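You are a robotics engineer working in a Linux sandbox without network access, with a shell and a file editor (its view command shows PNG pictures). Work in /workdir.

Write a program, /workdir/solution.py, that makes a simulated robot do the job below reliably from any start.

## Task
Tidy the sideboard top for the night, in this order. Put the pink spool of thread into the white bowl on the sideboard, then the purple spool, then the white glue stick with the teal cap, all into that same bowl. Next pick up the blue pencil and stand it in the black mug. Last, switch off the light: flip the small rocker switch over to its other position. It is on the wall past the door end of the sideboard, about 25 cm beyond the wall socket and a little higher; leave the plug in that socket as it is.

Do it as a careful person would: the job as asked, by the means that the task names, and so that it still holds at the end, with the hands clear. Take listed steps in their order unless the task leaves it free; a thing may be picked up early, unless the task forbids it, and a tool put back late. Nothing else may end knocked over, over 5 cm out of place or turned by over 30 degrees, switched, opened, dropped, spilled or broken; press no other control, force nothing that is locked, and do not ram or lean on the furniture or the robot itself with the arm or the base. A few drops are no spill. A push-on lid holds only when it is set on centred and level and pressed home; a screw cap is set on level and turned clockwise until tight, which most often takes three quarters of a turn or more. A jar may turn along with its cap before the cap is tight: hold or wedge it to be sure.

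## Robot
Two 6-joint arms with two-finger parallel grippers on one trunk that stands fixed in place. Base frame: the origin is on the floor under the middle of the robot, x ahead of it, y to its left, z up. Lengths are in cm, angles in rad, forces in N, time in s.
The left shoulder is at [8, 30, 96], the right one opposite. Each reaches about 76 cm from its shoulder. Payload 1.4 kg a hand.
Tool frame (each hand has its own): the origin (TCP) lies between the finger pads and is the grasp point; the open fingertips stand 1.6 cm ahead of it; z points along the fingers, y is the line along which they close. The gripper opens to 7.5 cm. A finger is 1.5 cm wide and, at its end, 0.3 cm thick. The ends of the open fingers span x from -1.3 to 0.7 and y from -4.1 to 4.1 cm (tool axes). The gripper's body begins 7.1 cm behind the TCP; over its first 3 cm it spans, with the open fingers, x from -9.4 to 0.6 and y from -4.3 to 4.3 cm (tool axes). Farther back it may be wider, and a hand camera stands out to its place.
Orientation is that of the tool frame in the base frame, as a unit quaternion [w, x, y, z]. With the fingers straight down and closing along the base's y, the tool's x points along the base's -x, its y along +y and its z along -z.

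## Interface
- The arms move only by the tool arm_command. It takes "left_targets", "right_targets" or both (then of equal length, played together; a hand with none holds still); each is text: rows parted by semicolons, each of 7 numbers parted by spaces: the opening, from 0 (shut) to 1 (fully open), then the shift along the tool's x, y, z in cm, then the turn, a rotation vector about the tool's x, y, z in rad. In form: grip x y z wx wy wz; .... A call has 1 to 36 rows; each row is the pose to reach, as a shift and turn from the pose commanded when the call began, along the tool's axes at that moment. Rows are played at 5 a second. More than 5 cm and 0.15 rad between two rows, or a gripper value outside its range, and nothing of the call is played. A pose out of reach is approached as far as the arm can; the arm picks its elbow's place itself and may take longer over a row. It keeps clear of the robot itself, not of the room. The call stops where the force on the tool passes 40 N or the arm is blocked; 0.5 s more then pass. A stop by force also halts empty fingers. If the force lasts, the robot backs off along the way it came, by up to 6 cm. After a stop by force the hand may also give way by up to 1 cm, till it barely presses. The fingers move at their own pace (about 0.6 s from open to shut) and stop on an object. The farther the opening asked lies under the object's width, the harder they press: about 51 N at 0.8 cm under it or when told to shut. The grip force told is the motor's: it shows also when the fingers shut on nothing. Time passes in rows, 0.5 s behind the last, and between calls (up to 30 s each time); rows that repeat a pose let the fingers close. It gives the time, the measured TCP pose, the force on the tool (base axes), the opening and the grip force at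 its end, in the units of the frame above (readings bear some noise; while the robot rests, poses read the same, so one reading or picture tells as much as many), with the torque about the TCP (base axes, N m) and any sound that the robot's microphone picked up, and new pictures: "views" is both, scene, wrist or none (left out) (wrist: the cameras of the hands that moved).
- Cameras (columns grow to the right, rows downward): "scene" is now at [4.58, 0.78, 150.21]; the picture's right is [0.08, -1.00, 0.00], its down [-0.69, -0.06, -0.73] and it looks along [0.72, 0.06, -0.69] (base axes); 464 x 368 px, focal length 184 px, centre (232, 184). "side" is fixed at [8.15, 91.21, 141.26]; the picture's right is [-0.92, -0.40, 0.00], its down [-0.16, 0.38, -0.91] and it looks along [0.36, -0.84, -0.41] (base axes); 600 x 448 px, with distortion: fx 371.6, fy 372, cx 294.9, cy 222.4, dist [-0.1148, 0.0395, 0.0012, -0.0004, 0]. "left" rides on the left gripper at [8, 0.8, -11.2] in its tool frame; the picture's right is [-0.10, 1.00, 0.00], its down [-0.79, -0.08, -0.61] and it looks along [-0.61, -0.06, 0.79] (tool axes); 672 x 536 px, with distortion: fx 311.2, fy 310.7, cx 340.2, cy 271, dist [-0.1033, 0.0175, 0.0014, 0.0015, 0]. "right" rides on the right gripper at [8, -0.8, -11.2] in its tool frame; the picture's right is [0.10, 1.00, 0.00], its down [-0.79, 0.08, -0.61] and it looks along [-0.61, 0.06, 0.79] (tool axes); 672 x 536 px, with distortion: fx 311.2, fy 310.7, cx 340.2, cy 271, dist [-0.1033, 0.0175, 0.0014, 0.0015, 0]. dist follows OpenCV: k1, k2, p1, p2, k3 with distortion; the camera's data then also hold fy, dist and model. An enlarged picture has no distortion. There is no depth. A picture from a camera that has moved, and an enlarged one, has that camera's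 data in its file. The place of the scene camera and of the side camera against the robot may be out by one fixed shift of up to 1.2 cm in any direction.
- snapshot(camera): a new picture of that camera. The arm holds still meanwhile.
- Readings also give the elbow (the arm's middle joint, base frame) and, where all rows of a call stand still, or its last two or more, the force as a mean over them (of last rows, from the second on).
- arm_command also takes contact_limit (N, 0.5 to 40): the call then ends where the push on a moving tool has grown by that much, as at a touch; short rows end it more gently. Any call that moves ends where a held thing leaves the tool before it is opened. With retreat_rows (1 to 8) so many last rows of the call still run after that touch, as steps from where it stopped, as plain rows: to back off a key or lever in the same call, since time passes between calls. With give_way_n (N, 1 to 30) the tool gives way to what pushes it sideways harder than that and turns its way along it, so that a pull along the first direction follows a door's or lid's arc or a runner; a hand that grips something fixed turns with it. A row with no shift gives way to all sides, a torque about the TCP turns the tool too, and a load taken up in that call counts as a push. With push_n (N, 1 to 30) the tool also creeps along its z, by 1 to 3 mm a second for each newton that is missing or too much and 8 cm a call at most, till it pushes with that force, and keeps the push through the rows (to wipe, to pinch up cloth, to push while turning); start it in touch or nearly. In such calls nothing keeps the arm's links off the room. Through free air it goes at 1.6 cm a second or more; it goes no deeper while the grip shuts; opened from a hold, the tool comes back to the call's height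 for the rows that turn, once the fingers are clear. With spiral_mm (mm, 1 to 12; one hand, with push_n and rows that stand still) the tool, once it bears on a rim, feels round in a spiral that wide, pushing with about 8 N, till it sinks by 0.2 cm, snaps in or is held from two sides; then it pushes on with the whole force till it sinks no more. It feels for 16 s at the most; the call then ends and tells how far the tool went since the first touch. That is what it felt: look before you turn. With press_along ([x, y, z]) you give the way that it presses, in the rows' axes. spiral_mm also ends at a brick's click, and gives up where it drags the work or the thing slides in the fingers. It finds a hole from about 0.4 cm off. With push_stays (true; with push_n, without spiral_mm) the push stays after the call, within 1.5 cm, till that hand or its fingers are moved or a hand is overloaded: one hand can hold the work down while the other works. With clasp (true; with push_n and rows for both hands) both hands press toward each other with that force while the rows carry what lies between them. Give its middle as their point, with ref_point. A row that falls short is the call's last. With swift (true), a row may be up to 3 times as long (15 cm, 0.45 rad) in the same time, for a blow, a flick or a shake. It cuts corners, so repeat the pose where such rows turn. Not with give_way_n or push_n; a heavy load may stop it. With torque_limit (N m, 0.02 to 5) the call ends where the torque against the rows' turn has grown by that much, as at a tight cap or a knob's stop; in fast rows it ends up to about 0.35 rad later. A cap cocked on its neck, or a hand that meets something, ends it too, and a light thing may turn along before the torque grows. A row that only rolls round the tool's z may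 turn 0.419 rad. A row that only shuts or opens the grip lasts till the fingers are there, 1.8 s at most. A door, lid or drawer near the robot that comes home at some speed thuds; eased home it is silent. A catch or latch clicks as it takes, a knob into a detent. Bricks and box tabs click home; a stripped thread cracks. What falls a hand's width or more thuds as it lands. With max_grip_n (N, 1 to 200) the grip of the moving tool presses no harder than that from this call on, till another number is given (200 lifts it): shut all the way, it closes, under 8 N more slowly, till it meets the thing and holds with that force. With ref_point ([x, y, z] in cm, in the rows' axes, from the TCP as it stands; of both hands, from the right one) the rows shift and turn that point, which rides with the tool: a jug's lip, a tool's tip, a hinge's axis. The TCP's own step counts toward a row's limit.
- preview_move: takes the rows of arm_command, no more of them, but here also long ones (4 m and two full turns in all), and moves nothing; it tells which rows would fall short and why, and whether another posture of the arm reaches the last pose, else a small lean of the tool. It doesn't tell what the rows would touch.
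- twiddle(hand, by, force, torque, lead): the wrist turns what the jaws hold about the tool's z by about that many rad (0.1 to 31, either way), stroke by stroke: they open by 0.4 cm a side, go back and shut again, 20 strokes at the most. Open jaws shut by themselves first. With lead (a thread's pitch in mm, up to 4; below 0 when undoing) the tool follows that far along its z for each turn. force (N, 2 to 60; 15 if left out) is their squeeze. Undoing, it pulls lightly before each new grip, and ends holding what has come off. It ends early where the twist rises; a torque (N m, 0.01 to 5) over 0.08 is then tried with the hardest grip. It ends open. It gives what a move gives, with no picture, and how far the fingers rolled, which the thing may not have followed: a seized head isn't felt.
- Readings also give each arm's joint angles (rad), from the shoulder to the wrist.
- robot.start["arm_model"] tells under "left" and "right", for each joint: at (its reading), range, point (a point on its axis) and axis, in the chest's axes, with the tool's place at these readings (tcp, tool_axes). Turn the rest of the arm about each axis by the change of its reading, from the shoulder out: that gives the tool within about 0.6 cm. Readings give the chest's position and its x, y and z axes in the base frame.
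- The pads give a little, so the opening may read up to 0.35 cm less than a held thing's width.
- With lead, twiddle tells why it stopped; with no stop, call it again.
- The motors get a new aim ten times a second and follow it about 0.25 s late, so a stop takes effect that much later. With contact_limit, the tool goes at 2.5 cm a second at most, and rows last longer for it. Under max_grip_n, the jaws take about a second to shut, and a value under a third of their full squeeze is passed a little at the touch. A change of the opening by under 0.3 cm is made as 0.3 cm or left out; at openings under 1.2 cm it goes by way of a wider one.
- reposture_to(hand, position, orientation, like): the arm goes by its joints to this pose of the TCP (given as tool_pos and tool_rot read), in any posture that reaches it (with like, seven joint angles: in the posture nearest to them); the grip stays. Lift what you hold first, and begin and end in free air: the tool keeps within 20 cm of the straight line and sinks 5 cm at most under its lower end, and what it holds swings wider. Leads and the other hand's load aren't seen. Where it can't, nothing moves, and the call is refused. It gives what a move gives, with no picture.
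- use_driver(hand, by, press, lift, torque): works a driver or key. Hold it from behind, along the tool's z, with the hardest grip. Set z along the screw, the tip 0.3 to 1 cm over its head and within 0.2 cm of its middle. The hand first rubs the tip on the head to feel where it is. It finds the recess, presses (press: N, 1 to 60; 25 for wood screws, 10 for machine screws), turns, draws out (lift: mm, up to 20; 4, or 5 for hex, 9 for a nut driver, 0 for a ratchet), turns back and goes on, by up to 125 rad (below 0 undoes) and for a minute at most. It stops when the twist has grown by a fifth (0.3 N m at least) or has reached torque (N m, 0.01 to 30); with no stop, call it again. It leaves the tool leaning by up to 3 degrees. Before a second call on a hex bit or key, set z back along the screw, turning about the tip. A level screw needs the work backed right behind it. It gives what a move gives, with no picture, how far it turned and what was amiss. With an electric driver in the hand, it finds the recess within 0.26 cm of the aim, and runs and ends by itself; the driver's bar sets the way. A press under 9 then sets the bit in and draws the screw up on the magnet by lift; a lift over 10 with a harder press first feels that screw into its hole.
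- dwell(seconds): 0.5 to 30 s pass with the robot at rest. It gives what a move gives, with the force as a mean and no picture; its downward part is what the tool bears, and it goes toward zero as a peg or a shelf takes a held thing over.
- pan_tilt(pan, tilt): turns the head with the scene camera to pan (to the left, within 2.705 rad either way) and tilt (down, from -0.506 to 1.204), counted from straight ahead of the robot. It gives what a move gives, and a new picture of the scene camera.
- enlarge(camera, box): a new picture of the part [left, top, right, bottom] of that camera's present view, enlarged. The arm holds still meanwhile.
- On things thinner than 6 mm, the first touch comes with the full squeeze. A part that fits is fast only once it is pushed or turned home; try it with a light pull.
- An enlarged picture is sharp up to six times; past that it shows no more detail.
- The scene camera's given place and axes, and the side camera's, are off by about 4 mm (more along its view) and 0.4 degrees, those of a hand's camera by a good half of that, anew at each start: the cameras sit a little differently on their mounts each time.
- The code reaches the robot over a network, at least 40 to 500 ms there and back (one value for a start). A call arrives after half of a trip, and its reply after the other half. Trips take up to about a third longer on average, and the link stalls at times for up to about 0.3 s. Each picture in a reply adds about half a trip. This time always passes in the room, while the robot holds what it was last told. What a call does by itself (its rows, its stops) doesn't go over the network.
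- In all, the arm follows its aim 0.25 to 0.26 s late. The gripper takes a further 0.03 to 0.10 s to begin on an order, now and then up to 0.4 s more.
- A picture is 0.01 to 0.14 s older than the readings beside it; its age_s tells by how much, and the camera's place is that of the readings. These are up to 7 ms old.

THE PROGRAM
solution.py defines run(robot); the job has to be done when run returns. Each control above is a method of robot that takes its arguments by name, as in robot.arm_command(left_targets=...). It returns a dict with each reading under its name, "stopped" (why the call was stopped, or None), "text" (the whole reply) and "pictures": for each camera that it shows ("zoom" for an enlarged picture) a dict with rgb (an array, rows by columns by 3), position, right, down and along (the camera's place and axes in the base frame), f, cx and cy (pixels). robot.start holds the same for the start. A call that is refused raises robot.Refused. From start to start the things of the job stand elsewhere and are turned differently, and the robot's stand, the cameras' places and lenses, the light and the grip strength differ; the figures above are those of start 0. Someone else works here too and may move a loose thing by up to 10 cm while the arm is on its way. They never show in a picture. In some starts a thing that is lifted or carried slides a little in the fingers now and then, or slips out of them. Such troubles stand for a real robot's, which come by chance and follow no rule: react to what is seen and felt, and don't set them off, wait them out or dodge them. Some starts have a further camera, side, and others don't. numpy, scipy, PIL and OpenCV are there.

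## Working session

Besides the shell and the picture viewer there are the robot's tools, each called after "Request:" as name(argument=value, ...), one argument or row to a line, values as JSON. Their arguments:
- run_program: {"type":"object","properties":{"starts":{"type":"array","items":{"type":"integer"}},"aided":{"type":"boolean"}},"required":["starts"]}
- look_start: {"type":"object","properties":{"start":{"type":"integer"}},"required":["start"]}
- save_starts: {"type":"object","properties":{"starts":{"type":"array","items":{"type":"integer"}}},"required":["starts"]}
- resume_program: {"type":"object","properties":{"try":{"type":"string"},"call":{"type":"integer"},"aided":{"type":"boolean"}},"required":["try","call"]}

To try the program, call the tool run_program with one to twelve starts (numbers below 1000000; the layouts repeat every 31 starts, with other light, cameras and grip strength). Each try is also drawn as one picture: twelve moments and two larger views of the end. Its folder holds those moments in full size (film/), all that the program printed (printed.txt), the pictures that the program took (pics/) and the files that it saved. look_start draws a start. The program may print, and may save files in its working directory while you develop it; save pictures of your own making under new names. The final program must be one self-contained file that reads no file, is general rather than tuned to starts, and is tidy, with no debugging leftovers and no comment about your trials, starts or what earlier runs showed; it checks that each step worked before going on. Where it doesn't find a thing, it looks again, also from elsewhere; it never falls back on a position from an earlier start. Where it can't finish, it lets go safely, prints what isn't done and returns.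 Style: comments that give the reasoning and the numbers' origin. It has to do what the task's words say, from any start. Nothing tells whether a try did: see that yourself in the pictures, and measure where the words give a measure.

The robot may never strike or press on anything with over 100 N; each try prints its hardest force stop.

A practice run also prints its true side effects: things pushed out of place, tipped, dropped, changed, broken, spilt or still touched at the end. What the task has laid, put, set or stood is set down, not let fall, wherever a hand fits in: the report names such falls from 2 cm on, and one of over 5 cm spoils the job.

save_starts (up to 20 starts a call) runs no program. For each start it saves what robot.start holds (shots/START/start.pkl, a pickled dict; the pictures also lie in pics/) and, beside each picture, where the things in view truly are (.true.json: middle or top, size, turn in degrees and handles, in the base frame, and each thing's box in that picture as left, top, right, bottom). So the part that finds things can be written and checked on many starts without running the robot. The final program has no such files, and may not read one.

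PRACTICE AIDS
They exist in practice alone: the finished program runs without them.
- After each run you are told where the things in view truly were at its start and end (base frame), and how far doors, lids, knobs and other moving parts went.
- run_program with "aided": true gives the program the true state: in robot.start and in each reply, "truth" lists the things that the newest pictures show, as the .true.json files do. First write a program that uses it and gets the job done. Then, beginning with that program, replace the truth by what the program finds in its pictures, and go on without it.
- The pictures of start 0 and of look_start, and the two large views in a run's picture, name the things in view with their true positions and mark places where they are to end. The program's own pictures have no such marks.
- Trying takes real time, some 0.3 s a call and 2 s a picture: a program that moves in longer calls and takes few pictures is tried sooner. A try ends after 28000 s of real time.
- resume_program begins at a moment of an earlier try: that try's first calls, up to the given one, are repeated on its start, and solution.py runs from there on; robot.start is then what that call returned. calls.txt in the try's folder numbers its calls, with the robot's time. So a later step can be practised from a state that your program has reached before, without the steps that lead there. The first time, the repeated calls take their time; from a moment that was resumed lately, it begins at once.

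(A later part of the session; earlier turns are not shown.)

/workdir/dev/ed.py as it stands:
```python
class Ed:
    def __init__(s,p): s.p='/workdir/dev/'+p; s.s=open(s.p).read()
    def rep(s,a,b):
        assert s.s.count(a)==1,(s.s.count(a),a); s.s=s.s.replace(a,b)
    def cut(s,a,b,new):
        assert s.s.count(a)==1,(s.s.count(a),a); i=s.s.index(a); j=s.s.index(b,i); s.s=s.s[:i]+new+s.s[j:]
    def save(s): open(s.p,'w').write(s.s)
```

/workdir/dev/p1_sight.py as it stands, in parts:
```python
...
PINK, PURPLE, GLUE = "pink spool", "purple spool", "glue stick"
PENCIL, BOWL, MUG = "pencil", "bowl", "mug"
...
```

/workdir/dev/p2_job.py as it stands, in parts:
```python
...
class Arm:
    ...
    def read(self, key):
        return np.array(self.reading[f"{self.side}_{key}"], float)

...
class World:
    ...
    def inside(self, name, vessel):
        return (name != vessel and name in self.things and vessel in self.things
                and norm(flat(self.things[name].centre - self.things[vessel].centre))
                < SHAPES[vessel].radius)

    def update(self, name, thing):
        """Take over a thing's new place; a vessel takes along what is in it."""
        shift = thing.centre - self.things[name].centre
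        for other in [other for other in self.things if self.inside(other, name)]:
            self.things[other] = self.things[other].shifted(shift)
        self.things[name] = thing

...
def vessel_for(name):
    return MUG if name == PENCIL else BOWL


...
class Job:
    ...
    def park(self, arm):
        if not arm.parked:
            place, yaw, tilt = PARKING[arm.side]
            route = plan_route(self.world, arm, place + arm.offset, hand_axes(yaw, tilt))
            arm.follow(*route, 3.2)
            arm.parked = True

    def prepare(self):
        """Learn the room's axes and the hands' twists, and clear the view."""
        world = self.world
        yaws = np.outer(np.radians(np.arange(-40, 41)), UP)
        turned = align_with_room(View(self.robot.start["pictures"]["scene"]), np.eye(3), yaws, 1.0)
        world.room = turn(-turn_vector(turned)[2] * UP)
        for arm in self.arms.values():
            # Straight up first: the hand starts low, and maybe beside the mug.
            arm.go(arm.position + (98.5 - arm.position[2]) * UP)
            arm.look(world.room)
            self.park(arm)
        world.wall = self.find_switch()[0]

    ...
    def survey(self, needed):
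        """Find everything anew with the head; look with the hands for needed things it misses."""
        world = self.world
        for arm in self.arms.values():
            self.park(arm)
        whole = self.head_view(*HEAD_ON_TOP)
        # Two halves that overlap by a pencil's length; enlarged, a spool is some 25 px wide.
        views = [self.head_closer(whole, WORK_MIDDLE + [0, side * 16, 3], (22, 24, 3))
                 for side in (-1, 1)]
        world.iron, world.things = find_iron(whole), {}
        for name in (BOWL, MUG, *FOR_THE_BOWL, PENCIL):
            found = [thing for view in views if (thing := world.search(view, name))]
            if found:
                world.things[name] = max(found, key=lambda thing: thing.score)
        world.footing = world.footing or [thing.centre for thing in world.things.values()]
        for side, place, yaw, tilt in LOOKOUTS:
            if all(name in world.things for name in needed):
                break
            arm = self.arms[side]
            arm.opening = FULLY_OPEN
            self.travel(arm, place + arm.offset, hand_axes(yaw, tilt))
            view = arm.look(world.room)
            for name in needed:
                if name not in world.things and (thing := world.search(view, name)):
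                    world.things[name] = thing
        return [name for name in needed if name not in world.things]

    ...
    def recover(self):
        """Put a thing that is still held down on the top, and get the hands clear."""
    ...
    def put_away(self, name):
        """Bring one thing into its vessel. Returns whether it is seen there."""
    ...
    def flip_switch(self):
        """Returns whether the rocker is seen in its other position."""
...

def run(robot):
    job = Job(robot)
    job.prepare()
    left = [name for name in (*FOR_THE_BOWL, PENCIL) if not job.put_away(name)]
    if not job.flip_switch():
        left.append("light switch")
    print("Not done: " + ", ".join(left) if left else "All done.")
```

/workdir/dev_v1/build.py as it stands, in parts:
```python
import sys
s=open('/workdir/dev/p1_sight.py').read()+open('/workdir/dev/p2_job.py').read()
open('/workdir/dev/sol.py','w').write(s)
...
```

```bash
cd /workdir; sed -n 1,330p dev/p1_sight.py
```

```text
"""Tidy the sideboard: spools and glue stick into the bowl, pencil into the mug, light off.

The head camera surveys the top before every step and checks it afterwards. It is good to
about 1.5 cm, so the last centimetres are steered by the hand's own camera. The hand is truly
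turned by several degrees against its readings; the room's straight edges tell by how much.
Lengths are in cm and angles in rad, in the base frame, unless a comment says otherwise.
"""
from dataclasses import dataclass, replace
from itertools import combinations_with_replacement, product

import cv2
import numpy as np
from scipy.spatial.transform import Rotation

UP = np.array([0.0, 0.0, 1.0])
TOP = 80.0  # the sideboard's height
DRIFT = 2.0  # a hand's error changes by less than this from one posture to another


@dataclass(frozen=True)
class Shape:
    """A round thing's measured size, and the colour by which it is told."""
    radius: float
    length: float
    hue: tuple = ()  # degrees, from and to, after white balance
    saturations: tuple = ()  # the least that counts as that colour; each of them is tried
    parts: tuple = ()  # (radius, from, to) along the axis from the middle; the coloured one first


PINK, PURPLE, GLUE = "pink spool", "purple spool", "glue stick"
PENCIL, BOWL, MUG = "pencil", "bowl", "mug"
FOR_THE_BOWL = (PINK, PURPLE, GLUE)
SPOOL_PARTS = ((1.24, -1.65, 1.65), (1.4, 1.7, 2.15), (1.4, -2.15, -1.7))
SHAPES = {
    PINK: Shape(1.4, 4.3, (315, 353), (0.22,), SPOOL_PARTS),
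    PURPLE: Shape(1.4, 4.3, (246, 300), (0.25,), SPOOL_PARTS),
    # The iron has the cap's hue, but a saturation under 0.38 where the cap has 0.45 and more.
    GLUE: Shape(1.25, 9.7, (160, 205), (0.3, 0.37, 0.43), ((1.2, 1.05, 4.75), (1.2, -4.85, 1.05))),
    PENCIL: Shape(0.4, 17.2, (208, 240), (0.22,)),
    BOWL: Shape(7.05, 6.1),
    MUG: Shape(3.85, 9.5),
}
SPOOL_BORE = 0.32  # its radius
IRON_BODY, IRON_HANDLE = 8.5, 15.7  # heights; the handle lies 3.5 cm within the body's outline
BOWL_PROFILE = np.array([(0, 0.45), (4.2, 0.55), (6.0, 3.3), (6.9, 6.1)])  # inside: radius, height
BOWL_FLOOR = MUG_FLOOR = 0.5  # height of their inner floors
MUG_INSIDE = 3.5  # its inner radius
MUG_HANDLE = 7.7  # how far the handle stands out from the mug's axis
PENCIL_PAINT = 13.5  # length of the blue part, which ends 1.6 cm short of the point
PLATE = 8.4  # side of the switch's square plate
ROCKER = (4.3, 5.5)  # the rocker's width and height
ROCKER_PROUD = 0.9  # how far its middle stands out from the plate


@dataclass(frozen=True)
class Thing:
    """Where a thing is. The axis points to a glue stick's cap and to a pencil's point."""
    centre: np.ndarray
    axis: np.ndarray
    score: float = 1.0  # how well the picture matched, 0 to 1

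    def shifted(self, shift):
        return replace(self, centre=self.centre + shift)

    @property
    def upright(self):
        return abs(self.axis[2]) > 0.9


class Setback(Exception):
    """A step went wrong in a way that a fresh look and a new attempt may mend."""


# ---------------------------------------------------------------- geometry

def norm(vectors):
    return np.linalg.norm(vectors, axis=-1)


def unit(vectors):
    return vectors / np.maximum(norm(vectors), 1e-9)[..., None]


def flat(vectors):
    return vectors * np.array([1.0, 1.0, 0.0])


def heading(angle):
    return np.stack([np.cos(angle), np.sin(angle), np.zeros_like(angle)], -1)


def bearing(vectors):
    return np.arctan2(vectors[..., 1], vectors[..., 0])


def turn(rotation_vector):
    return Rotation.from_rotvec(rotation_vector).as_matrix()


def turn_vector(matrix):
    return Rotation.from_matrix(matrix).as_rotvec()


def grid(*values):
    """All combinations of the values, one array for each argument."""
    return [column.ravel() for column in np.meshgrid(*values, indexing="ij")]


def hand_axes(yaw, tilt):
    """Tool axes that close level, the fingers swung from straight down by tilt towards yaw."""
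    angles = np.stack(np.broadcast_arrays(yaw, -tilt), -1)
    return Rotation.from_euler("ZY", angles).as_matrix() @ np.diag([-1.0, 1.0, -1.0])


HAND_CAMERA = np.array([8.0, 0.0, -11.2])  # in tool axes


def hand_spheres(opening):
    """The hand as spheres (x, y, z, radius) in tool axes: left finger, right finger, the rest."""
    finger = []
    for back in np.arange(0.15, 8.5, 0.8):
        # A finger is a wedge: flat on the camera's side, widening at 42 degrees on the other,
        # and thickening from 0.3 cm at the tip to 2.6 cm at the root.
        radius = min(0.15 + 0.16 * back, 1.3)
        far = -9.7 if back > 7 else -0.8 - 0.9 * back
        for x in np.linspace(0.7 - radius, far + radius, 2 + int(back / 1.6)):
            finger.append((x, opening / 2 + radius, 1.6 - back, radius))
    finger = np.array(finger)
    body = [(x, y, -8.6, 1.5) for x in (-7.9, -5.6, -3.2, -0.9) for y in (-2.8, 0, 2.8)]
    body += [(0.0, y, -7.2, 0.9) for y in (-3.4, -1.7, 0, 1.7, 3.4)]
    wrist = [(-4.4, 0, -12.5, 3.2), (-4.4, 0, -17.5, 5.0), (-4.4, 0, -23.0, 6.5)]
    camera = [(x, 0, -12.6, 0.9) for x in (0, 2, 4, 6)] + [(8.6, 0, -12.4, 2.4)]
    return finger, finger * [1, -1, 1, 1], np.array(body + wrist + camera)


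def thing_spheres(name, thing):
    """A cylinder as spheres: small ones round the edges of its ends, large ones along it."""
    shape, half = SHAPES[name], SHAPES[name].length / 2
    across = unit(np.cross(thing.axis, [0.3, 0.9, 0.1]))
    ring = turn(np.outer(np.arange(8) * np.pi / 4, thing.axis)) @ across * shape.radius
    spheres = [(*(thing.centre + end * thing.axis + offset), 0.0)
               for end in (-half, half) for offset in ring]
    for along in np.linspace(-1, 1, int(shape.length)) * (half - shape.radius):
        spheres.append((*(thing.centre + along * thing.axis), shape.radius))
    return np.array(spheres)


# ---------------------------------------------------------------- pictures

class View:
    """A picture without lens distortion, and the camera that took it."""

    def __init__(self, picture):
        self.rgb = picture["rgb"]
        self.position = np.array(picture["position"], float)
        axes = np.column_stack([picture["right"], picture["down"], picture["along"]])
        self.axes = Rotation.from_matrix(axes).as_matrix()
        self.raw_size = np.array(self.rgb.shape[1::-1])
        self.lens = np.array([[picture["f"], 0, picture["cx"] - 0.5],
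                              [0, picture.get("fy", picture["f"]), picture["cy"] - 0.5],
                              [0, 0, 1.0]])
        self.raw_lens = self.lens.copy()
        self.distortion = np.array(picture.get("dist", np.zeros(5)), float)
        self.blind = np.zeros(self.rgb.shape[:2], np.uint8)  # where the room isn't seen
        if self.distortion.any():
            margin = self.raw_size // 16  # straightened, the picture is that much larger
            self.lens[:2, 2] += margin
            maps = cv2.initUndistortRectifyMap(self.raw_lens, self.distortion, None, self.lens,
                                               tuple(self.raw_size + 2 * margin), cv2.CV_32FC1)
            self.rgb = cv2.remap(self.rgb, *maps, cv2.INTER_LINEAR, None, cv2.BORDER_REPLICATE)
            self.blind = cv2.remap(self.blind, *maps, cv2.INTER_NEAREST, None,
                                   cv2.BORDER_CONSTANT, 1)
        self.hsv = self._balanced_hsv()

    def _balanced_hsv(self):
        """Top and walls are white, so the brightest unclipped pixels show the colour cast."""
        pixels = self.rgb[::4, ::4].reshape(-1, 3).astype(float)
        pale = pixels[(pixels.max(1) < 250) & (pixels.min(1) > 0.65 * pixels.max(1))]
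        white = np.ones(3) * 255
        if len(pale) > 50:
            white = np.median(pale[pale.sum(1) >= np.percentile(pale.sum(1), 60)], 0)
        smooth = cv2.GaussianBlur(self.rgb.astype(np.float32), (0, 0), 0.7)
        return cv2.cvtColor((smooth / np.maximum(white, 1)).astype(np.float32), cv2.COLOR_RGB2HSV)

    def coloured(self, shape, saturation):
        """Pixels of a thing's colour, out to where half of that colour is left."""
        hue, share, value = cv2.split(self.hsv)
        chroma = share * value * ((hue > shape.hue[0]) & (hue < shape.hue[1]))
        core = chroma * ((share > saturation) & (chroma > 0.08))  # near black, hue is only noise
        # Blur mixes chroma in proportion, so half of the chroma nearby marks the true edge.
        near = cv2.dilate(core, np.ones((3, 3))) > 0
        return near & (chroma > 0.5 * cv2.dilate(core, np.ones((5, 5))))

    def project(self, points):
        seen = (points - self.position) @ self.axes @ self.lens.T
        return seen[..., :2] / np.maximum(seen[..., 2:], 0.1)

    def rays(self, pixels):
        pixels = np.concatenate([pixels, np.ones_like(pixels[..., :1])], -1)
        return unit(pixels @ np.linalg.inv(self.lens).T @ self.axes.T)

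    def at_height(self, pixels, height):
        """Where the pixels' rays meet a level plane; far away if they never do."""
        rays = self.rays(pixels)
        reach = (height - self.position[2]) / np.where(rays[..., 2] == 0, 1e-9, rays[..., 2])
        return self.position + rays * np.where(reach > 0, reach, 1e4)[..., None]

    def sample(self, image, points, outside):
        pixels = np.clip(self.project(points), -9, 9999).astype(np.float32)[None]
        return cv2.remap(image, pixels, None, cv2.INTER_NEAREST, None, cv2.BORDER_CONSTANT,
                         outside)[0]

    def box_round(self, centre, half):
        """The box, in the camera's own pixels, that holds a block with these half sizes."""
        corners = centre + np.array(list(product((-1, 1), repeat=3))) * half
        local = (corners - self.position) @ self.axes
        local[:, 2] = np.maximum(local[:, 2], 1)
        pixels = cv2.projectPoints(local, np.zeros(3), np.zeros(3), self.raw_lens,
                                   self.distortion)[0][:, 0]
        low = np.clip(pixels.min(0), 0, self.raw_size - 24)
        high = np.clip(pixels.max(0), low + 24, self.raw_size)
        return [int(value) for value in (*low, *high)]

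    def mask_out(self, spheres):
        """Mark the outline of these spheres (base frame) as blind."""
        depth = (spheres[:, :3] - self.position) @ self.axes[:, 2]
        spheres, depth = spheres[depth > 2], depth[depth > 2]
        if len(spheres):
            size = (spheres[:, 3] + 0.25) * self.lens[0, 0] / depth  # 0.25: the mount's play
            ring = heading(np.arange(8) * np.pi / 4)[:, :2]
            points = self.project(spheres[:, :3])[:, None] + size[:, None, None] * ring
            hull = cv2.convexHull(points.reshape(-1, 2).astype(np.int32))
            cv2.fillConvexPoly(self.blind, hull, 1)

    def flattened(self, origin, first, second, half, cell):
        """The picture and its blind parts as they lie on a plane, and each cell's place."""
        count = np.ceil(np.array(half) / cell).astype(int)
        corner = origin - cell * (count[0] * first + count[1] * second)
        plane = np.column_stack([cell * first, cell * second, corner - self.position])
        to_picture = self.axes.T @ plane
        size, flags = tuple(2 * count + 1), cv2.INTER_LINEAR | cv2.WARP_INVERSE_MAP
        image = cv2.warpPerspective(self.rgb.astype(np.float32), self.lens @ to_picture, size,
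                                    flags=flags, borderMode=cv2.BORDER_REPLICATE)
        blind = cv2.warpPerspective(self.blind.astype(np.float32), self.lens @ to_picture, size,
                                    flags=flags, borderValue=1) > 0
        cells = np.dstack([*np.meshgrid(*map(np.arange, size)), np.ones(size[::-1])])
        return image, blind | (cells @ to_picture[2] < 1), self.position + cells @ plane.T


def align_with_room(view, room, guesses, doubt):
    """The turn of the camera that makes the picture's edges run along the room's three axes.

    An edge runs along an axis when the plane through it and the camera holds that axis. The
    best of the guessed rotation vectors is refined; doubt (rad) holds it near to no turn
    about any axis on which the edges say little.
    """
    grey = (255 * (cv2.cvtColor(view.rgb, cv2.COLOR_RGB2GRAY) / 255) ** 0.6).astype(np.uint8)
    found = cv2.createLineSegmentDetector(quant=1.0).detect(grey)[0]
    if found is None:
        return np.eye(3)
    ends = found.reshape(-1, 2, 2).astype(float)
    length = norm(ends[:, 1] - ends[:, 0])
    column, row = np.clip(ends.mean(1), 0, np.array(grey.shape[::-1]) - 1).astype(int).T
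    keep = (length > 22) & (cv2.dilate(view.blind, np.ones((9, 9)))[row, column] == 0)
    rays, length = view.rays(ends[keep]), length[keep]
    if len(length) < 8:
        return np.eye(3)
    normals = unit(np.cross(rays[:, 0], rays[:, 1]))
    # An edge's ends are good to 0.3 px; the coarse search also allows for its 1 degree steps.
    miss = np.abs(room.T @ turn(guesses) @ normals.T).min(1)
    votes = (length * np.exp(-0.5 * (miss / np.hypot(0.6 / length, 0.008)) ** 2)).sum(1)
    correction = turn(guesses[np.argmax(votes * np.exp(-0.02 * (norm(guesses) / doubt) ** 2))])
    noise = np.hypot(0.3 / length, 0.002)
    for cutoff in (3.0,) * 5 + (1.5,) * 7:
        turned = normals @ correction.T
        axis = room.T[np.abs(turned @ room).argmin(1)]
        miss, slope = (turned * axis).sum(1), np.cross(turned, axis)
        weighted = slope.T / (noise * (1 + (miss / noise / cutoff) ** 2)) ** 2
        step = np.linalg.solve(weighted @ slope + np.eye(3) / doubt ** 2,
                               weighted @ miss + turn_vector(correction) / doubt ** 2)
        correction = turn(-step) @ correction
    return correction


# ---------------------------------------------------------------- finding things

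def ray_entry(origin, rays, thing, part):
    """How far along each ray it enters one cylindrical part of a thing; inf if it doesn't."""
    radius, start, end = part
    offset = origin - thing.centre
    height, climb = offset @ thing.axis, rays @ thing.axis + 1e-9
    offset, across = offset - height * thing.axis, rays - np.outer(climb, thing.axis)
    a, b = (across ** 2).sum(1) + 1e-12, across @ offset
    root = np.sqrt(np.maximum(b * b - a * (offset @ offset - radius ** 2), 0))
    lids = (start - height) / climb, (end - height) / climb
    entry = np.maximum((-b - root) / a, np.minimum(*lids))
    return np.where(entry < np.minimum((-b + root) / a, np.maximum(*lids)), entry, np.inf)


class Patch:
    """One blob of a thing's colour, against which poses of that thing are tried."""

    def __init__(self, view, shape, blob):
        self.view, self.shape = view, shape
        left, top, width, height = cv2.boundingRect(blob)
        side = 1.1 * max(width, height)  # leaves room for a part that is hidden
        steps = np.linspace(-side, side, int(np.clip(2 * side, 50, 150)))
        pixels = np.column_stack(grid(left + width / 2 + steps, top + height / 2 + steps))
        lookup = pixels.astype(np.float32)[None]
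        self.seen = cv2.remap(blob.astype(np.float32), lookup, None, cv2.INTER_LINEAR)[0] > 0.5
        blind = cv2.remap(view.blind, lookup, None, cv2.INTER_NEAREST, None,
                          cv2.BORDER_CONSTANT, 1)[0]
        self.open = self.seen | (blind == 0)
        self.pixels, self.rays = pixels, view.rays(pixels)

    def drawn(self, thing):
        """Which of the samples would show the coloured part, if the hand hid none of it."""
        entries = [ray_entry(self.view.position, self.rays, thing, p) for p in self.shape.parts]
        return entries[0] < np.min(entries[1:], 0)

    def fit(self, axis, height, by_size=False):
        """Slide the thing, its middle at this height, until its picture lies on the blob.

        With by_size it also moves along the line of sight until the two are equally large. So
        it does when the camera looks nearly level, where the height says little about distance.
        """
        view, middle = self.view, self.pixels[self.seen].mean(0)
        to_colour = np.mean(self.shape.parts[0][1:]) * axis
        colour = view.at_height(middle, height + to_colour[2])
        if view.rays(middle)[2] > -0.35:
```

```bash
cd /workdir; sed -n 330,600p dev/p1_sight.py
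```

```text
        if view.rays(middle)[2] > -0.35:
            by_size, colour = True, view.position + 15 * view.rays(middle)
        for _ in range(8 if by_size else 2):
            drawn = self.drawn(Thing(colour - to_colour, axis)) & self.open
            if not drawn.any():
                break
            wanted = view.project(colour) + middle - self.pixels[drawn].mean(0)
            reach = norm(colour - view.position) * np.sqrt(drawn.sum() / self.seen.sum())
            colour = (view.position + reach * view.rays(wanted) if by_size
                      else view.at_height(wanted, colour[2]))
        thing = Thing(colour - to_colour, axis)
        drawn = self.drawn(thing)
        # A sliver fits nearly anywhere, so what is hidden counts as half a miss.
        weights = np.where(self.open, 1.0, 0.5)
        overlap = (drawn & self.seen).sum() / max(weights[drawn | self.seen].sum(), 1)
        return replace(thing, score=overlap * (abs(thing.centre[2] - height) < 2.5))


def patches(view, name):
    """The largest blobs of a thing's colour."""
    shape = SHAPES[name]
    for saturation in shape.saturations:
        mask = view.coloured(shape, saturation).astype(np.uint8)
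        outlines = cv2.findContours(mask, cv2.RETR_EXTERNAL, cv2.CHAIN_APPROX_SIMPLE)[0]
        for outline in sorted(outlines, key=cv2.contourArea, reverse=True)[:6]:
            if cv2.contourArea(outline) >= 12:
                # A cap is convex, so its hull restores what a highlight takes out of it.
                outline = cv2.convexHull(outline) if name == GLUE else outline
                yield Patch(view, shape, cv2.drawContours(np.zeros_like(mask), [outline], 0, 1, -1))


def cap_first(view, thing):
    """A lying glue stick's cap looks alike both ways round; teal print marks its body."""
    to_cap = np.mean(SHAPES[GLUE].parts[0][1:]) * thing.axis
    ways = thing, replace(thing, centre=thing.centre + 2 * to_cap, axis=-thing.axis)
    teal = view.coloured(SHAPES[GLUE], 0.12).astype(np.uint8)
    along, across = grid(np.linspace(-4, 0.3, 30), np.linspace(-1, 1, 11))

    def marks(way):
        points = way.centre + np.outer(along, way.axis) + np.outer(across, np.cross(UP, way.axis))
        return view.sample(teal, points + 0.6 * UP, 0).sum()
    return max(ways, key=marks)


def find_cylinder(view, name, allowed):
    """A spool or the glue stick, standing or lying on the top, at a place that is allowed."""
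    shape, found = SHAPES[name], []
    for patch in patches(view, name):
        def lying(angles):
            fits = [patch.fit(heading(angle), TOP + shape.radius) for angle in angles]
            return max(fits, key=lambda thing: thing.score)

        standing = patch.fit(UP, TOP + shape.length / 2)
        if not allowed(standing.centre):
            continue
        found.append((standing.score + 0.08, standing))  # in doubt, it still stands
        if 0.2 < standing.score < 0.85:
            best = lying(np.arange(12) * np.pi / 12)
            if best.score > 0.4:
                best = lying(bearing(best.axis) + np.radians(np.arange(-9, 10, 3)))
                found.append((best.score, cap_first(view, best) if name == GLUE else best))
    best = max(found, key=lambda pair: pair[0], default=(0, None))[1]
    return best if best and best.score > 0.45 else None


def still_shows(view, name, thing):
    """Whether a thing's colour shows where it is thought to be, though partly hidden."""
    shape = SHAPES[name]
    span = np.array([-1, 1]) * (PENCIL_PAINT / 2 - 1.5) if name == PENCIL else shape.parts[0][1:]
    points = thing.centre + np.outer(np.linspace(*span, 30), thing.axis)
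    reach = int(1.4 * view.lens[0, 0] / norm(thing.centre - view.position))  # 0.7 cm each way
    colour = cv2.dilate(view.coloured(shape, min(shape.saturations)).astype(np.uint8),
                        np.ones((reach, reach)))
    shows, in_view = view.sample(colour, points, 0) > 0, view.sample(view.blind, points, 1) == 0
    # Nothing hides a lying pencil but the fingers, whereas a spool may be behind another.
    return shows.sum() > max(6, (0.85 if name == PENCIL else 0.4) * in_view.sum())


def find_within(view, name, vessel_name, vessel):
    """The pixel at which a thing's colour shows through a vessel's mouth, if it does."""
    shape, mouth = SHAPES[name], SHAPES[vessel_name]
    mask = view.coloured(shape, np.median(shape.saturations))
    pixels = np.argwhere(mask)[:, ::-1].astype(float)
    points = view.at_height(pixels, vessel.centre[2] + mouth.length / 2)
    inside = norm(flat(points - vessel.centre)) < mouth.radius - 0.4
    area = inside.sum() * (norm(vessel.centre - view.position) / view.lens[0, 0]) ** 2
    return pixels[inside].mean(0) if area > 0.6 else None  # square cm; glints are smaller


def size_up(view, name, thing):
    """Refine a cylinder's place in all three directions from an enlarged picture."""
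    fits = [patch.fit(thing.axis, thing.centre[2], by_size=True) for patch in patches(view, name)]
    # Only a whole, well matched blob tells the distance.
    return max((fit for fit in fits if fit.score > 0.88 and norm(fit.centre - thing.centre) < 4),
               key=lambda fit: fit.score, default=None)


def find_pencil(view):
    """The pencil lying on the top: the longest straight, thin run of blue."""
    shape = SHAPES[PENCIL]
    pixels = np.argwhere(view.coloured(shape, *shape.saturations))[:, ::-1].astype(float)
    points = view.at_height(pixels, TOP + shape.radius)
    points = points[norm(points - view.position) < 130]
    # One point for each 1 mm cell, so that near and far parts weigh alike.
    points = np.unique(np.round(points, 1), axis=0)
    if len(points) < 30:
        return None
    best = np.zeros(len(points), bool)
    for first, second in np.random.default_rng(0).choice(points, (200, 2)):
        if 3 < norm(second - first) < PENCIL_PAINT:
            offset, axis = points - (first + second) / 2, unit(second - first)
            on_line = (norm(np.cross(offset, axis)) < 0.55) & (norm(offset) < 0.7 * PENCIL_PAINT)
            best = max(best, on_line, key=np.sum)
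    if best.sum() < 30:
        return None
    for _ in range(2):
        middle = points[best].mean(0)
        axis = unit(flat(np.linalg.svd(points[best] - middle, full_matrices=False)[2][0]))
        along = (points - middle) @ axis
        best = (norm(np.cross(points - middle, axis)) < 0.75) & (abs(along) < 0.65 * PENCIL_PAINT)
    low, high = np.percentile(along[best], (0.5, 99.5))
    covered = len(np.unique(np.round(along[best] / 0.5))) * 0.5
    if covered < 0.5 * PENCIL_PAINT or abs(high - low - PENCIL_PAINT) > 2.5:
        return None
    middle = flat(middle + axis * (low + high) / 2) + (TOP + shape.radius) * UP
    # Bare wood follows the paint at the point, a grey ferrule at the other end.
    beyond = np.outer((high - low) / 2 + np.linspace(0.2, 0.9, 8), axis)
    warmth = np.ascontiguousarray(view.hsv[..., 1] * (abs(view.hsv[..., 0] - 30) < 25))
    if view.sample(warmth, middle - beyond, 0).sum() > view.sample(warmth, middle + beyond, 0).sum():
        axis = -axis
    centre = middle + axis * (PENCIL_PAINT / 2 + 1.6 - shape.length / 2)
    return Thing(centre, axis, min(covered / PENCIL_PAINT, 1.0))


def match_outline(view, origin, first, second, half, outline, contrast, cell):
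    """Where on a plane the picture's edges best follow an outline, and how well (0 to 1).

    The outline holds (first, second, direction of the normal) for each of its points. Edges
    count by their direction, light to dark or dark to light, and fully from contrast (a
    change of brightness by that share for each cell) on. That finds white against white.
    """
    size = int(abs(outline[:, :2]).max() / cell) + 2
    image, blind, places = view.flattened(origin, first, second, np.add(half, size * cell), cell)
    image = np.log(image + 25)
    image = cv2.GaussianBlur(image, (0, 0), 1.0) - cv2.GaussianBlur(image, (0, 0), 4.0)  # no shadows
    slope = cv2.Scharr(image, -1, 1, 0, scale=1 / 32) + 1j * cv2.Scharr(image, -1, 0, 1, scale=1 / 32)
    seen = 1 - cv2.dilate(blind.astype(np.float32), np.ones((5, 5)))
    edges = seen * (slope ** 2).mean(2) / ((abs(slope) ** 2).mean(2) + contrast ** 2)
    column, row = (np.round(outline[:, :2] / cell).astype(int) + size).T

    def along_outline(field, weights):
        template = np.zeros((2 * size + 1,) * 2, np.float32)
        np.add.at(template, (row, column), weights / len(outline))
        return cv2.matchTemplate(field.astype(np.float32), template, cv2.TM_CCORR)
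    score = (along_outline(edges.real, np.cos(2 * outline[:, 2]))
             + along_outline(edges.imag, np.sin(2 * outline[:, 2])))
    score /= np.maximum(along_outline(seen, np.ones(len(outline))), 0.6)  # hidden parts abstain
    row, column = np.unravel_index(score.argmax(), score.shape)
    return places[row + size, column + size], float(score.max())


def best_match(fits, share):
    """Edges are some cells wide, so neighbouring planes match nearly alike: take their middle."""
    places, scores = map(np.array, zip(*fits))
    best = scores.argmax()
    weights = np.maximum(scores - share * scores[best], 0) + 1e-9 * (scores == scores[best])
    # Only the unbroken run of good matches round the best one belongs to the same outline.
    runs = np.cumsum(weights == 0)
    return np.average(places, 0, weights * (runs == runs[best])), scores[best]


def circle(radius, count):
    angles = np.linspace(0, 2 * np.pi, count, endpoint=False)
    return np.column_stack([radius * heading(angles)[:, :2], angles])


def find_spool_top(view, near):
    """A standing spool close to a place, by its white end with the dark bore.

    That still shows where the bowl's rim or a neighbour hides the thread.
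    """
    shape = SHAPES[PINK]
    outline = np.vstack([circle(shape.radius, 50), circle(SPOOL_BORE, 50)])
    top, score = match_outline(view, flat(near) + (TOP + shape.length) * UP, *np.eye(3)[:2],
                               (DRIFT, DRIFT), outline, 0.012, 0.06)
    value = np.ascontiguousarray(view.hsv[..., 2])
    bore, end = (np.median(view.sample(value, top + circle(radius, 12) * [1, 1, 0], 0))
                 for radius in (0.1, 0.9))
    found = score > 0.55 and bore < 0.6 * end
    return Thing(top - shape.length / 2 * UP, UP, 0.9) if found else None


def find_vessel(view, name, near, half, heights=(0.0,)):
    """The bowl or the mug, by the circle of its rim, within half (x, y) of a place.

    With several heights, the rim's known size tells how far above or below the top it seems.
    """
    shape = SHAPES[name]
    # The bowl is white on white. The mug's black glaze ends within its rounded rim, at 3.7 cm.
    radius, contrast = (shape.radius, 0.006) if name == BOWL else (3.7, 0.05)
    rim, score = best_match([match_outline(view, flat(near) + (TOP + shape.length + extra) * UP,
                                           *np.eye(3)[:2], half, circle(radius, 180), contrast, 0.15)
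                             for extra in heights], 0.94)
    # The mug's wall is black on the camera's side, but for glints and what is in front of it.
    facing = bearing(view.position - rim) + np.linspace(-1.0, 1.0, 15)
    wall = rim + shape.radius * heading(facing) - 2.5 * UP
    dark = np.mean(view.sample(np.ascontiguousarray(view.hsv[..., 2]), wall, 0) < 0.4) > 0.3
    if score < 0.3 or (name == MUG and not dark):
        return None
    return Thing(rim - shape.length / 2 * UP, UP, score)


def find_iron(view):
    """The outline of the iron, the one tall obstacle and by far the largest teal thing.

    Its colour begins 1.6 cm above the top. Laid on that level, its picture gives the near side
    truly, and the far side too far away, which does no harm.
    """
    mask = view.coloured(SHAPES[GLUE], 0.17).astype(np.uint8)
    mask = cv2.morphologyEx(mask, cv2.MORPH_OPEN, np.ones((3, 3)))
    outlines = cv2.findContours(mask, cv2.RETR_EXTERNAL, cv2.CHAIN_APPROX_SIMPLE)[0]
    for outline in sorted(outlines, key=cv2.contourArea, reverse=True)[:1]:
        points = view.at_height(cv2.convexHull(outline)[:, 0].astype(float), TOP + 1.6)
        if 15 < norm(np.ptp(points, axis=0)) < 50:
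            return points
    return None


def find_plate(view, room, near, half, depths, contrast, cell):
    """The middle of the switch's plate on a wall ahead; its known size tells the depth."""
    along = np.linspace(-0.46, 0.46, 40) * PLATE
    square = np.array([point for side, value in product((-PLATE / 2, PLATE / 2), along)
                       for point in ((side, value, 0), (value, side, np.pi / 2))])
    sight = (near - view.position) / ((near - view.position) @ room[:, 0])
    fits = [match_outline(view, near + depth * sight, room[:, 1], UP, half, square, contrast, cell)
            for depth in depths]
    middle, score = best_match(fits, 0.93)
    return Thing(middle, room[:, 0], score) if score > 0.45 else None


def rocker_lean(view, room, plate):
    """By how much the rocker's upper half stands out farther than its lower half.

    Seen from one side, the white rocker's far edge lies the farther out on the dark plate the
    more it stands out. Returns None unless the rocker is seen whole and from the side.
    """
    cell = 0.04
    image, _, places = view.flattened(plate.centre, room[:, 1], UP, (PLATE / 2,) * 2, cell)
    grey = cv2.GaussianBlur(image.mean(2), (0, 0), 1.0)
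    sight = (plate.centre - view.position) @ room
    if abs(sight[1]) < 0.15 * sight[0]:
        return None
    grey = grey if sight[1] > 0 else grey[:, ::-1]  # now the far edge is at high columns
    middle = grey.shape[0] // 2
    shift = int(ROCKER_PROUD * sight[2] / sight[0] / cell)
    rows = middle + shift + np.arange(-int(2.0 / cell), int(2.0 / cell) + 1)
    columns = slice(middle + int(1.5 / cell), middle + int(3.4 / cell))
    drop = -np.gradient(grey, axis=1)[rows, columns]
    weights = np.maximum(drop - 0.6 * drop.max(1, keepdims=True), 0) + 1e-9
    edge = (weights * np.arange(drop.shape[1])).sum(1) / weights.sum(1)
    slope, start = np.polyfit(rows, edge, 1)
    if np.median(abs(edge - start - slope * rows)) * cell > 0.06 or drop.max(1).mean() < 2:
        return None
    return slope * ROCKER[1] * sight[0] / abs(sight[1])
```

```bash
cd /workdir/dev; python3 - <<'EOF'
from ed import Ed
e=Ed('p2_job.py')
s=open('p2_job.py').read()
i=s.index('def run(robot):')
s=s[:i]+'''def run(robot):
    job, left = Job(robot), [*ORDER, SWITCH]
    try:
        job.prepare()
        for _ in range(2 * len(left)):
            if not (job.flip_switch() if left[0] == SWITCH else job.put_away(left[0])):
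                break
            # A thing that the head sees outside its vessel again goes back in before the next.
            left = [name for name in ORDER if name not in left and job.world.astray(name)] + left[1:]
            if not left:
                break
        job.recover()
        job.clear_view()
    except (Setback, robot.Refused) as setback:
        print(f"Stopped: {setback}")
    print("Not done: " + ", ".join(left) if left else "All done.")
'''
s=s.replace('''    def prepare(self):
''','''    def clear_view(self):
        for arm in self.arms.values():
            self.park(arm)

    def prepare(self):
''')
s=s.replace('''        world = self.world
        for arm in self.arms.values():
            self.park(arm)
        whole''','''        world = self.world
        self.clear_view()
        whole''')
s=s.replace('''                for arm in self.arms.values():
                    self.park(arm)
                plate, lean''','''                self.clear_view()
                plate, lean''')
s=s.replace('''    def update(self, name, thing):''','''    def astray(self, name):
        """Whether a thing is clearly seen outside its vessel."""
        thing, vessel = self.things.get(name), vessel_for(name)
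        return bool(thing and thing.score > 0.8 and vessel in self.things
                    and not self.inside(name, vessel))

    def update(self, name, thing):''')
s=s.replace("for name in (BOWL, MUG, *FOR_THE_BOWL, PENCIL):","for name in (BOWL, MUG, *ORDER):")
open('p2_job.py','w').write(s)
s=open('p1_sight.py').read()
s=s.replace('''PENCIL, BOWL, MUG = "pencil", "bowl", "mug"
FOR_THE_BOWL = (PINK, PURPLE, GLUE)
''','''PENCIL, BOWL, MUG, SWITCH = "pencil", "bowl", "mug", "light switch"
ORDER = (PINK, PURPLE, GLUE, PENCIL)
''')
open('p1_sight.py','w').write(s)
EOF
grep -n FOR_THE_BOWL *.py; cd ..; cat dev/shim_hooks.py; cat dev/build.py; cat dev/t6.py
```

```text
sol.py:32:FOR_THE_BOWL = (PINK, PURPLE, GLUE)
sol.py:1257:        for name in (BOWL, MUG, *FOR_THE_BOWL, PENCIL):
sol.py:1534:    left = [name for name in (*FOR_THE_BOWL, PENCIL) if not job.put_away(name)]
t10.py:7:    k=rng.integers(3);n=FOR_THE_BOWL[k];B=w.things[BOWL].centre
t10.py:8:    for m,o in zip(FOR_THE_BOWL[:k],([-2.3,0,-.4],[1.1,2,-.4])): w.things[m]=Thing(B+o,UP)
t11.py:3:rng=np.random.default_rng(int(sys.argv[1]));ORDER=(*FOR_THE_BOWL,PENCIL)
t3.py:23:        for n in FOR_THE_BOWL: print(n,find_cylinder(v,n,80,lambda c:True))
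t6.py:24:    for n in(*FOR_THE_BOWL,PENCIL):
t7.py:16:            for nm in FOR_THE_BOWL:
def _pl(p): return 'None' if p is None else f'{p.arm.side} {p.position} yt{_yt(p.axes)} ${p.cost:.2f}'
def _w(job): return '\n' + '\n'.join('              ' + _d(n, t) for n, t in job.world.things.items())
_wrap(Job, 'survey', after=lambda r, j, *a: f'survey missing={r}' + _w(j))
_wrap(Job, 'inspect', after=lambda r, j, a, n: f'inspect moved={r} ' + _d(n, j.world.things[n]))
_wrap(Job, 'put_away', before=lambda j, n: f'======== {n}', after=lambda r, j, n: f'put_away {n} -> {r}')
_wrap(Job, 'descend', before=lambda j, p, n: f'descend {_pl(p)}', after=lambda r, j, p, n: f'descend -> {r} held={p.arm.held and (p.arm.held[1].centre, p.arm.held[1].axis)}')
_wrap(Job, 'travel', before=lambda j, a, p, ax, *r: f'travel {a.side} {p} yt{_yt(ax)}')
_wrap(Job, 'measure_vessel', after=lambda r, j, a, v: 'measure ' + _d(v, r))
_wrap(Job, 'vessel_moved', after=lambda r, j, v: f'vessel_moved {r}')
_wrap(Job, 'sight_vessel')
_wrap(Job, 'come_over_vessel', after=lambda r, j, a: 'leave ' + _pl(r))
_wrap(Job, 'pick')
_wrap(World, 'register', after=lambda r, w, a, v, n, s: f'register {n} moved={r} offset={a.offset}')
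_wrap(globals(), 'still_shows', after=lambda r, *a: f'still_shows {r}')
_wrap(Job, 'place', before=lambda j, a: 'place')
_wrap(Job, 'find_switch', after=lambda r, j: _d('switch', r[0]) + f' lean={r[1]}')
_wrap(Job, 'press_rocker', before=lambda j, *a: 'press')
_wrap(Arm, 'look', after=lambda r, a, *x, **k: f'look twist={np.degrees(turn_vector(a.twist))} yt{_yt(a.axes)}')
_wrap(globals(), 'plan_grasp', after=lambda r, *a: 'plan_grasp ' + _pl(r))
_wrap(globals(), 'find_plate', after=lambda r, *a: _d('switch', r))
_wrap(globals(), 'size_up', after=lambda r, v, n, t: 'size_up ' + _d(n, r) + ' from ' + _d(n, t))
_wrap(Job, 'prepare', before=lambda j: _S.__setitem__('job', j))
_wrap(Arm, 'feel', before=lambda a, l, w, m, **k: f'feel line={l}', after=lambda r, a, l, w, m, **k: f'feel ended {(a.position - l) @ w:.2f} past')
_wrap(globals(), 'find_spool_top', after=lambda r, v, n: f'spool_top {r and r.centre - n}')
_wrap(World, 'notice', after=lambda r, w, v, n: f'notice {r}')
_wrap(globals(), 'plan_top', after=lambda r, *a: 'plan_top ' + _pl(r))
import sys
s=open('/workdir/dev/p1_sight.py').read()+open('/workdir/dev/p2_job.py').read()
open('/workdir/dev/sol.py','w').write(s)
if len(sys.argv)>1: s+="\nexec(open('/workdir/dev/%s.py').read())\n"%sys.argv[1]
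open('/workdir/solution.py','w').write(s)
import sys,pickle,time; sys.path.insert(0,'/workdir'); from tab import truth
from sol import *
np.set_printoptions(precision=1,suppress=True,linewidth=200)
class R: pass
def mkworld(s):
    w=World();T=truth(s);sp=[PINK,PURPLE]
    for t in T:
        c=np.array(t['centre']);n=t['name']
        if 'spool' in n: w.things[sp.pop(0)]=Thing(c,UP)
        if 'bowl' in n: w.things[BOWL]=Thing(c,UP)
        if 'glue' in n: w.things[GLUE]=Thing(c,UP)
        if n=='pencil': w.things[PENCIL]=Thing(c,heading(np.radians(t['yaw'])))
        if n=='mug': w.things[MUG]=Thing(c-flat(np.array(t['handles'][0])-c)*.35,UP)
        if 'rocker' in n: w.wall=Thing(c+[.6,0,0],np.array([1.,0,0]))
    return w
def yt(R): 
    f=np.cross(R[:,1],UP);return int(round(np.degrees(bearing(f)))),int(round(np.degrees(np.arctan2(R[:,2]@f,-R[2,2]))))
if __name__=='__main__':
  for s in map(int,sys.argv[1:]):
    r=R();r.start=pickle.load(open(f'shots/{s}/start.pkl','rb'));w=mkworld(s);w.iron=find_iron(View(r.start['pictures']['scene']))
    arms=[Arm(r,h) for h in('left','right')]
    for a in arms:a.parked=a.located=True
    t=time.time();o=f'{s:2d}'
    for n in(*FOR_THE_BOWL,PENCIL):
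        p=plan_grasp(w,arms,n)
        if p is None: o+=' | NONE';w.things.pop(n);continue
        h=in_tool_axes(w.things[n],p.position,p.axes);l=plan_leaving(w,p.arm,n,h)
        c1=w.clearance(p.position[None],p.axes[None],np.vstack(hand_spheres(2*SHAPES[n].radius+APPROACH_PLAY)),[n])[0]
        c2=w.clearance(l.position[None],l.axes[None],np.vstack(hand_spheres(2*SHAPES[n].radius+1)),[n])[0]
        o+=(f' | {p.arm.side[0]} {yt(p.axes)} {c1:.1f}>{yt(l.axes)} {c2:.1f} ${p.cost:.1f}'+(f' {((l.position+l.axes@h.centre)-w.things[BOWL].centre)[:2]}' if n!=PENCIL else '')).replace(', ',',')
        w.things[n]=Thing(l.position+l.axes@h.centre,l.axes@h.axis)
    print(o,f'{time.time()-t:.0f}s')
```

```bash
cd /workdir/dev; sed -i 's/(\*FOR_THE_BOWL,PENCIL)/ORDER/' t6.py; sed -i 's/;ORDER=(\*FOR_THE_BOWL,PENCIL)//' t11.py; sed -i 's/FOR_THE_BOWL/ORDER[:3]/g' t10.py t3.py t7.py; cd ..; python3 dev/build.py shim; timeout 300 python3 dev/t6.py 2 9 10 11 12 13 14 15
```

```text
  File "/workdir/dev/t6.py", line 24
    for n inORDER:
          ^^^^^^^
SyntaxError: invalid syntax
```

```bash
cd /workdir; sed -i 's/inORDER/in ORDER/' dev/t6.py; timeout 300 python3 dev/t6.py 2 9 10 11 12 13 14 15
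```

```text
 2 | r (30,30) 2.8>(36,30) 0.9 $1.2 [-2.  -1.1] | l (-40,30) 2.9>(-28,30) 1.1 $0.6 [ 2.  -1.2] | l (-50,40) 6.6>(-8,40) 1.7 $0.4 [0.  2.3] | l (71,-20) 2.0>(-1,70) 2.8 $0.7 2s
 9 | l (-60,30) 2.3>(-1,30) 0.9 $1.0 [-2.3  0. ] | l (-50,30) 2.0>(-61,30) 1.0 $1.0 [ 1.1 -2. ] | l (-40,30) 6.5>(-21,30) 1.5 $0.3 [1.1 2. ] | l (-5,0) 1.8>(13,90) 2.7 $1.3 1s
10 | r (40,50) 2.1>(56,50) 1.2 $1.3 [1.1 2. ] | l (-60,20) 1.9>(12,20) 1.1 $1.1 [-2.3  0. ] | r (40,40) 4.8>(36,40) 1.7 $0.4 [ 1.1 -2. ] | l (-104,-10) 2.0>(6,80) 3.1 $0.7 2s
11 | l (-60,30) 1.9>(-28,30) 0.9 $1.2 [-2.   1.2] | l (-60,30) 3.4>(-88,30) 1.1 $0.8 [ 0.  -2.3] | l (-50,30) 6.5>(-8,30) 1.5 $0.3 [2.  1.2] | l (94,-20) 2.0>(2,70) 2.9 $0.6 1s
12 | l (-90,10) 2.0>(-2,10) 1.1 $0.7 [-2.3  0. ] | r (30,40) 3.5>(50,40) 1.0 $0.8 [1.1 2. ] | l (-30,30) 2.3>(-22,30) 1.5 $0.3 [ 1.1 -2. ] | l (86,-20) 2.0>(8,70) 2.9 $0.6 1s
13 | r (30,50) 2.1>(63,50) 1.2 $1.3 [1.1 2. ] | l (-80,30) 2.6>(-65,30) 1.1 $0.8 [ 1.1 -2. ] | l (-40,20) 5.5>(-25,20) 1.5 $0.3 [-2.3  0. ] | l (56,-10) 2.0>(6,80) 3.1 $0.5 1s
14 | l (-30,20) 2.1>(1,20) 1.3 $0.4 [-2.3  0. ] | l (-10,30) 3.4>(-59,30) 1.1 $0.8 [ 1.1 -2. ] | l (-40,20) 4.1>(-19,20) 1.5 $0.3 [1.1 2. ] | l (91,-20) 2.0>(19,70) 2.9 $0.7 2s
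15 | l (-10,20) 2.5>(3,20) 1.3 $0.5 [-2.3  0. ] | l (-40,30) 2.3>(-57,30) 1.1 $0.7 [ 1.1 -2. ] | l (-20,20) 2.0>(-17,20) 1.5 $0.3 [1.1 2. ] | l (-90,-20) 2.0>(12,70) 2.9 $0.6 1s
```

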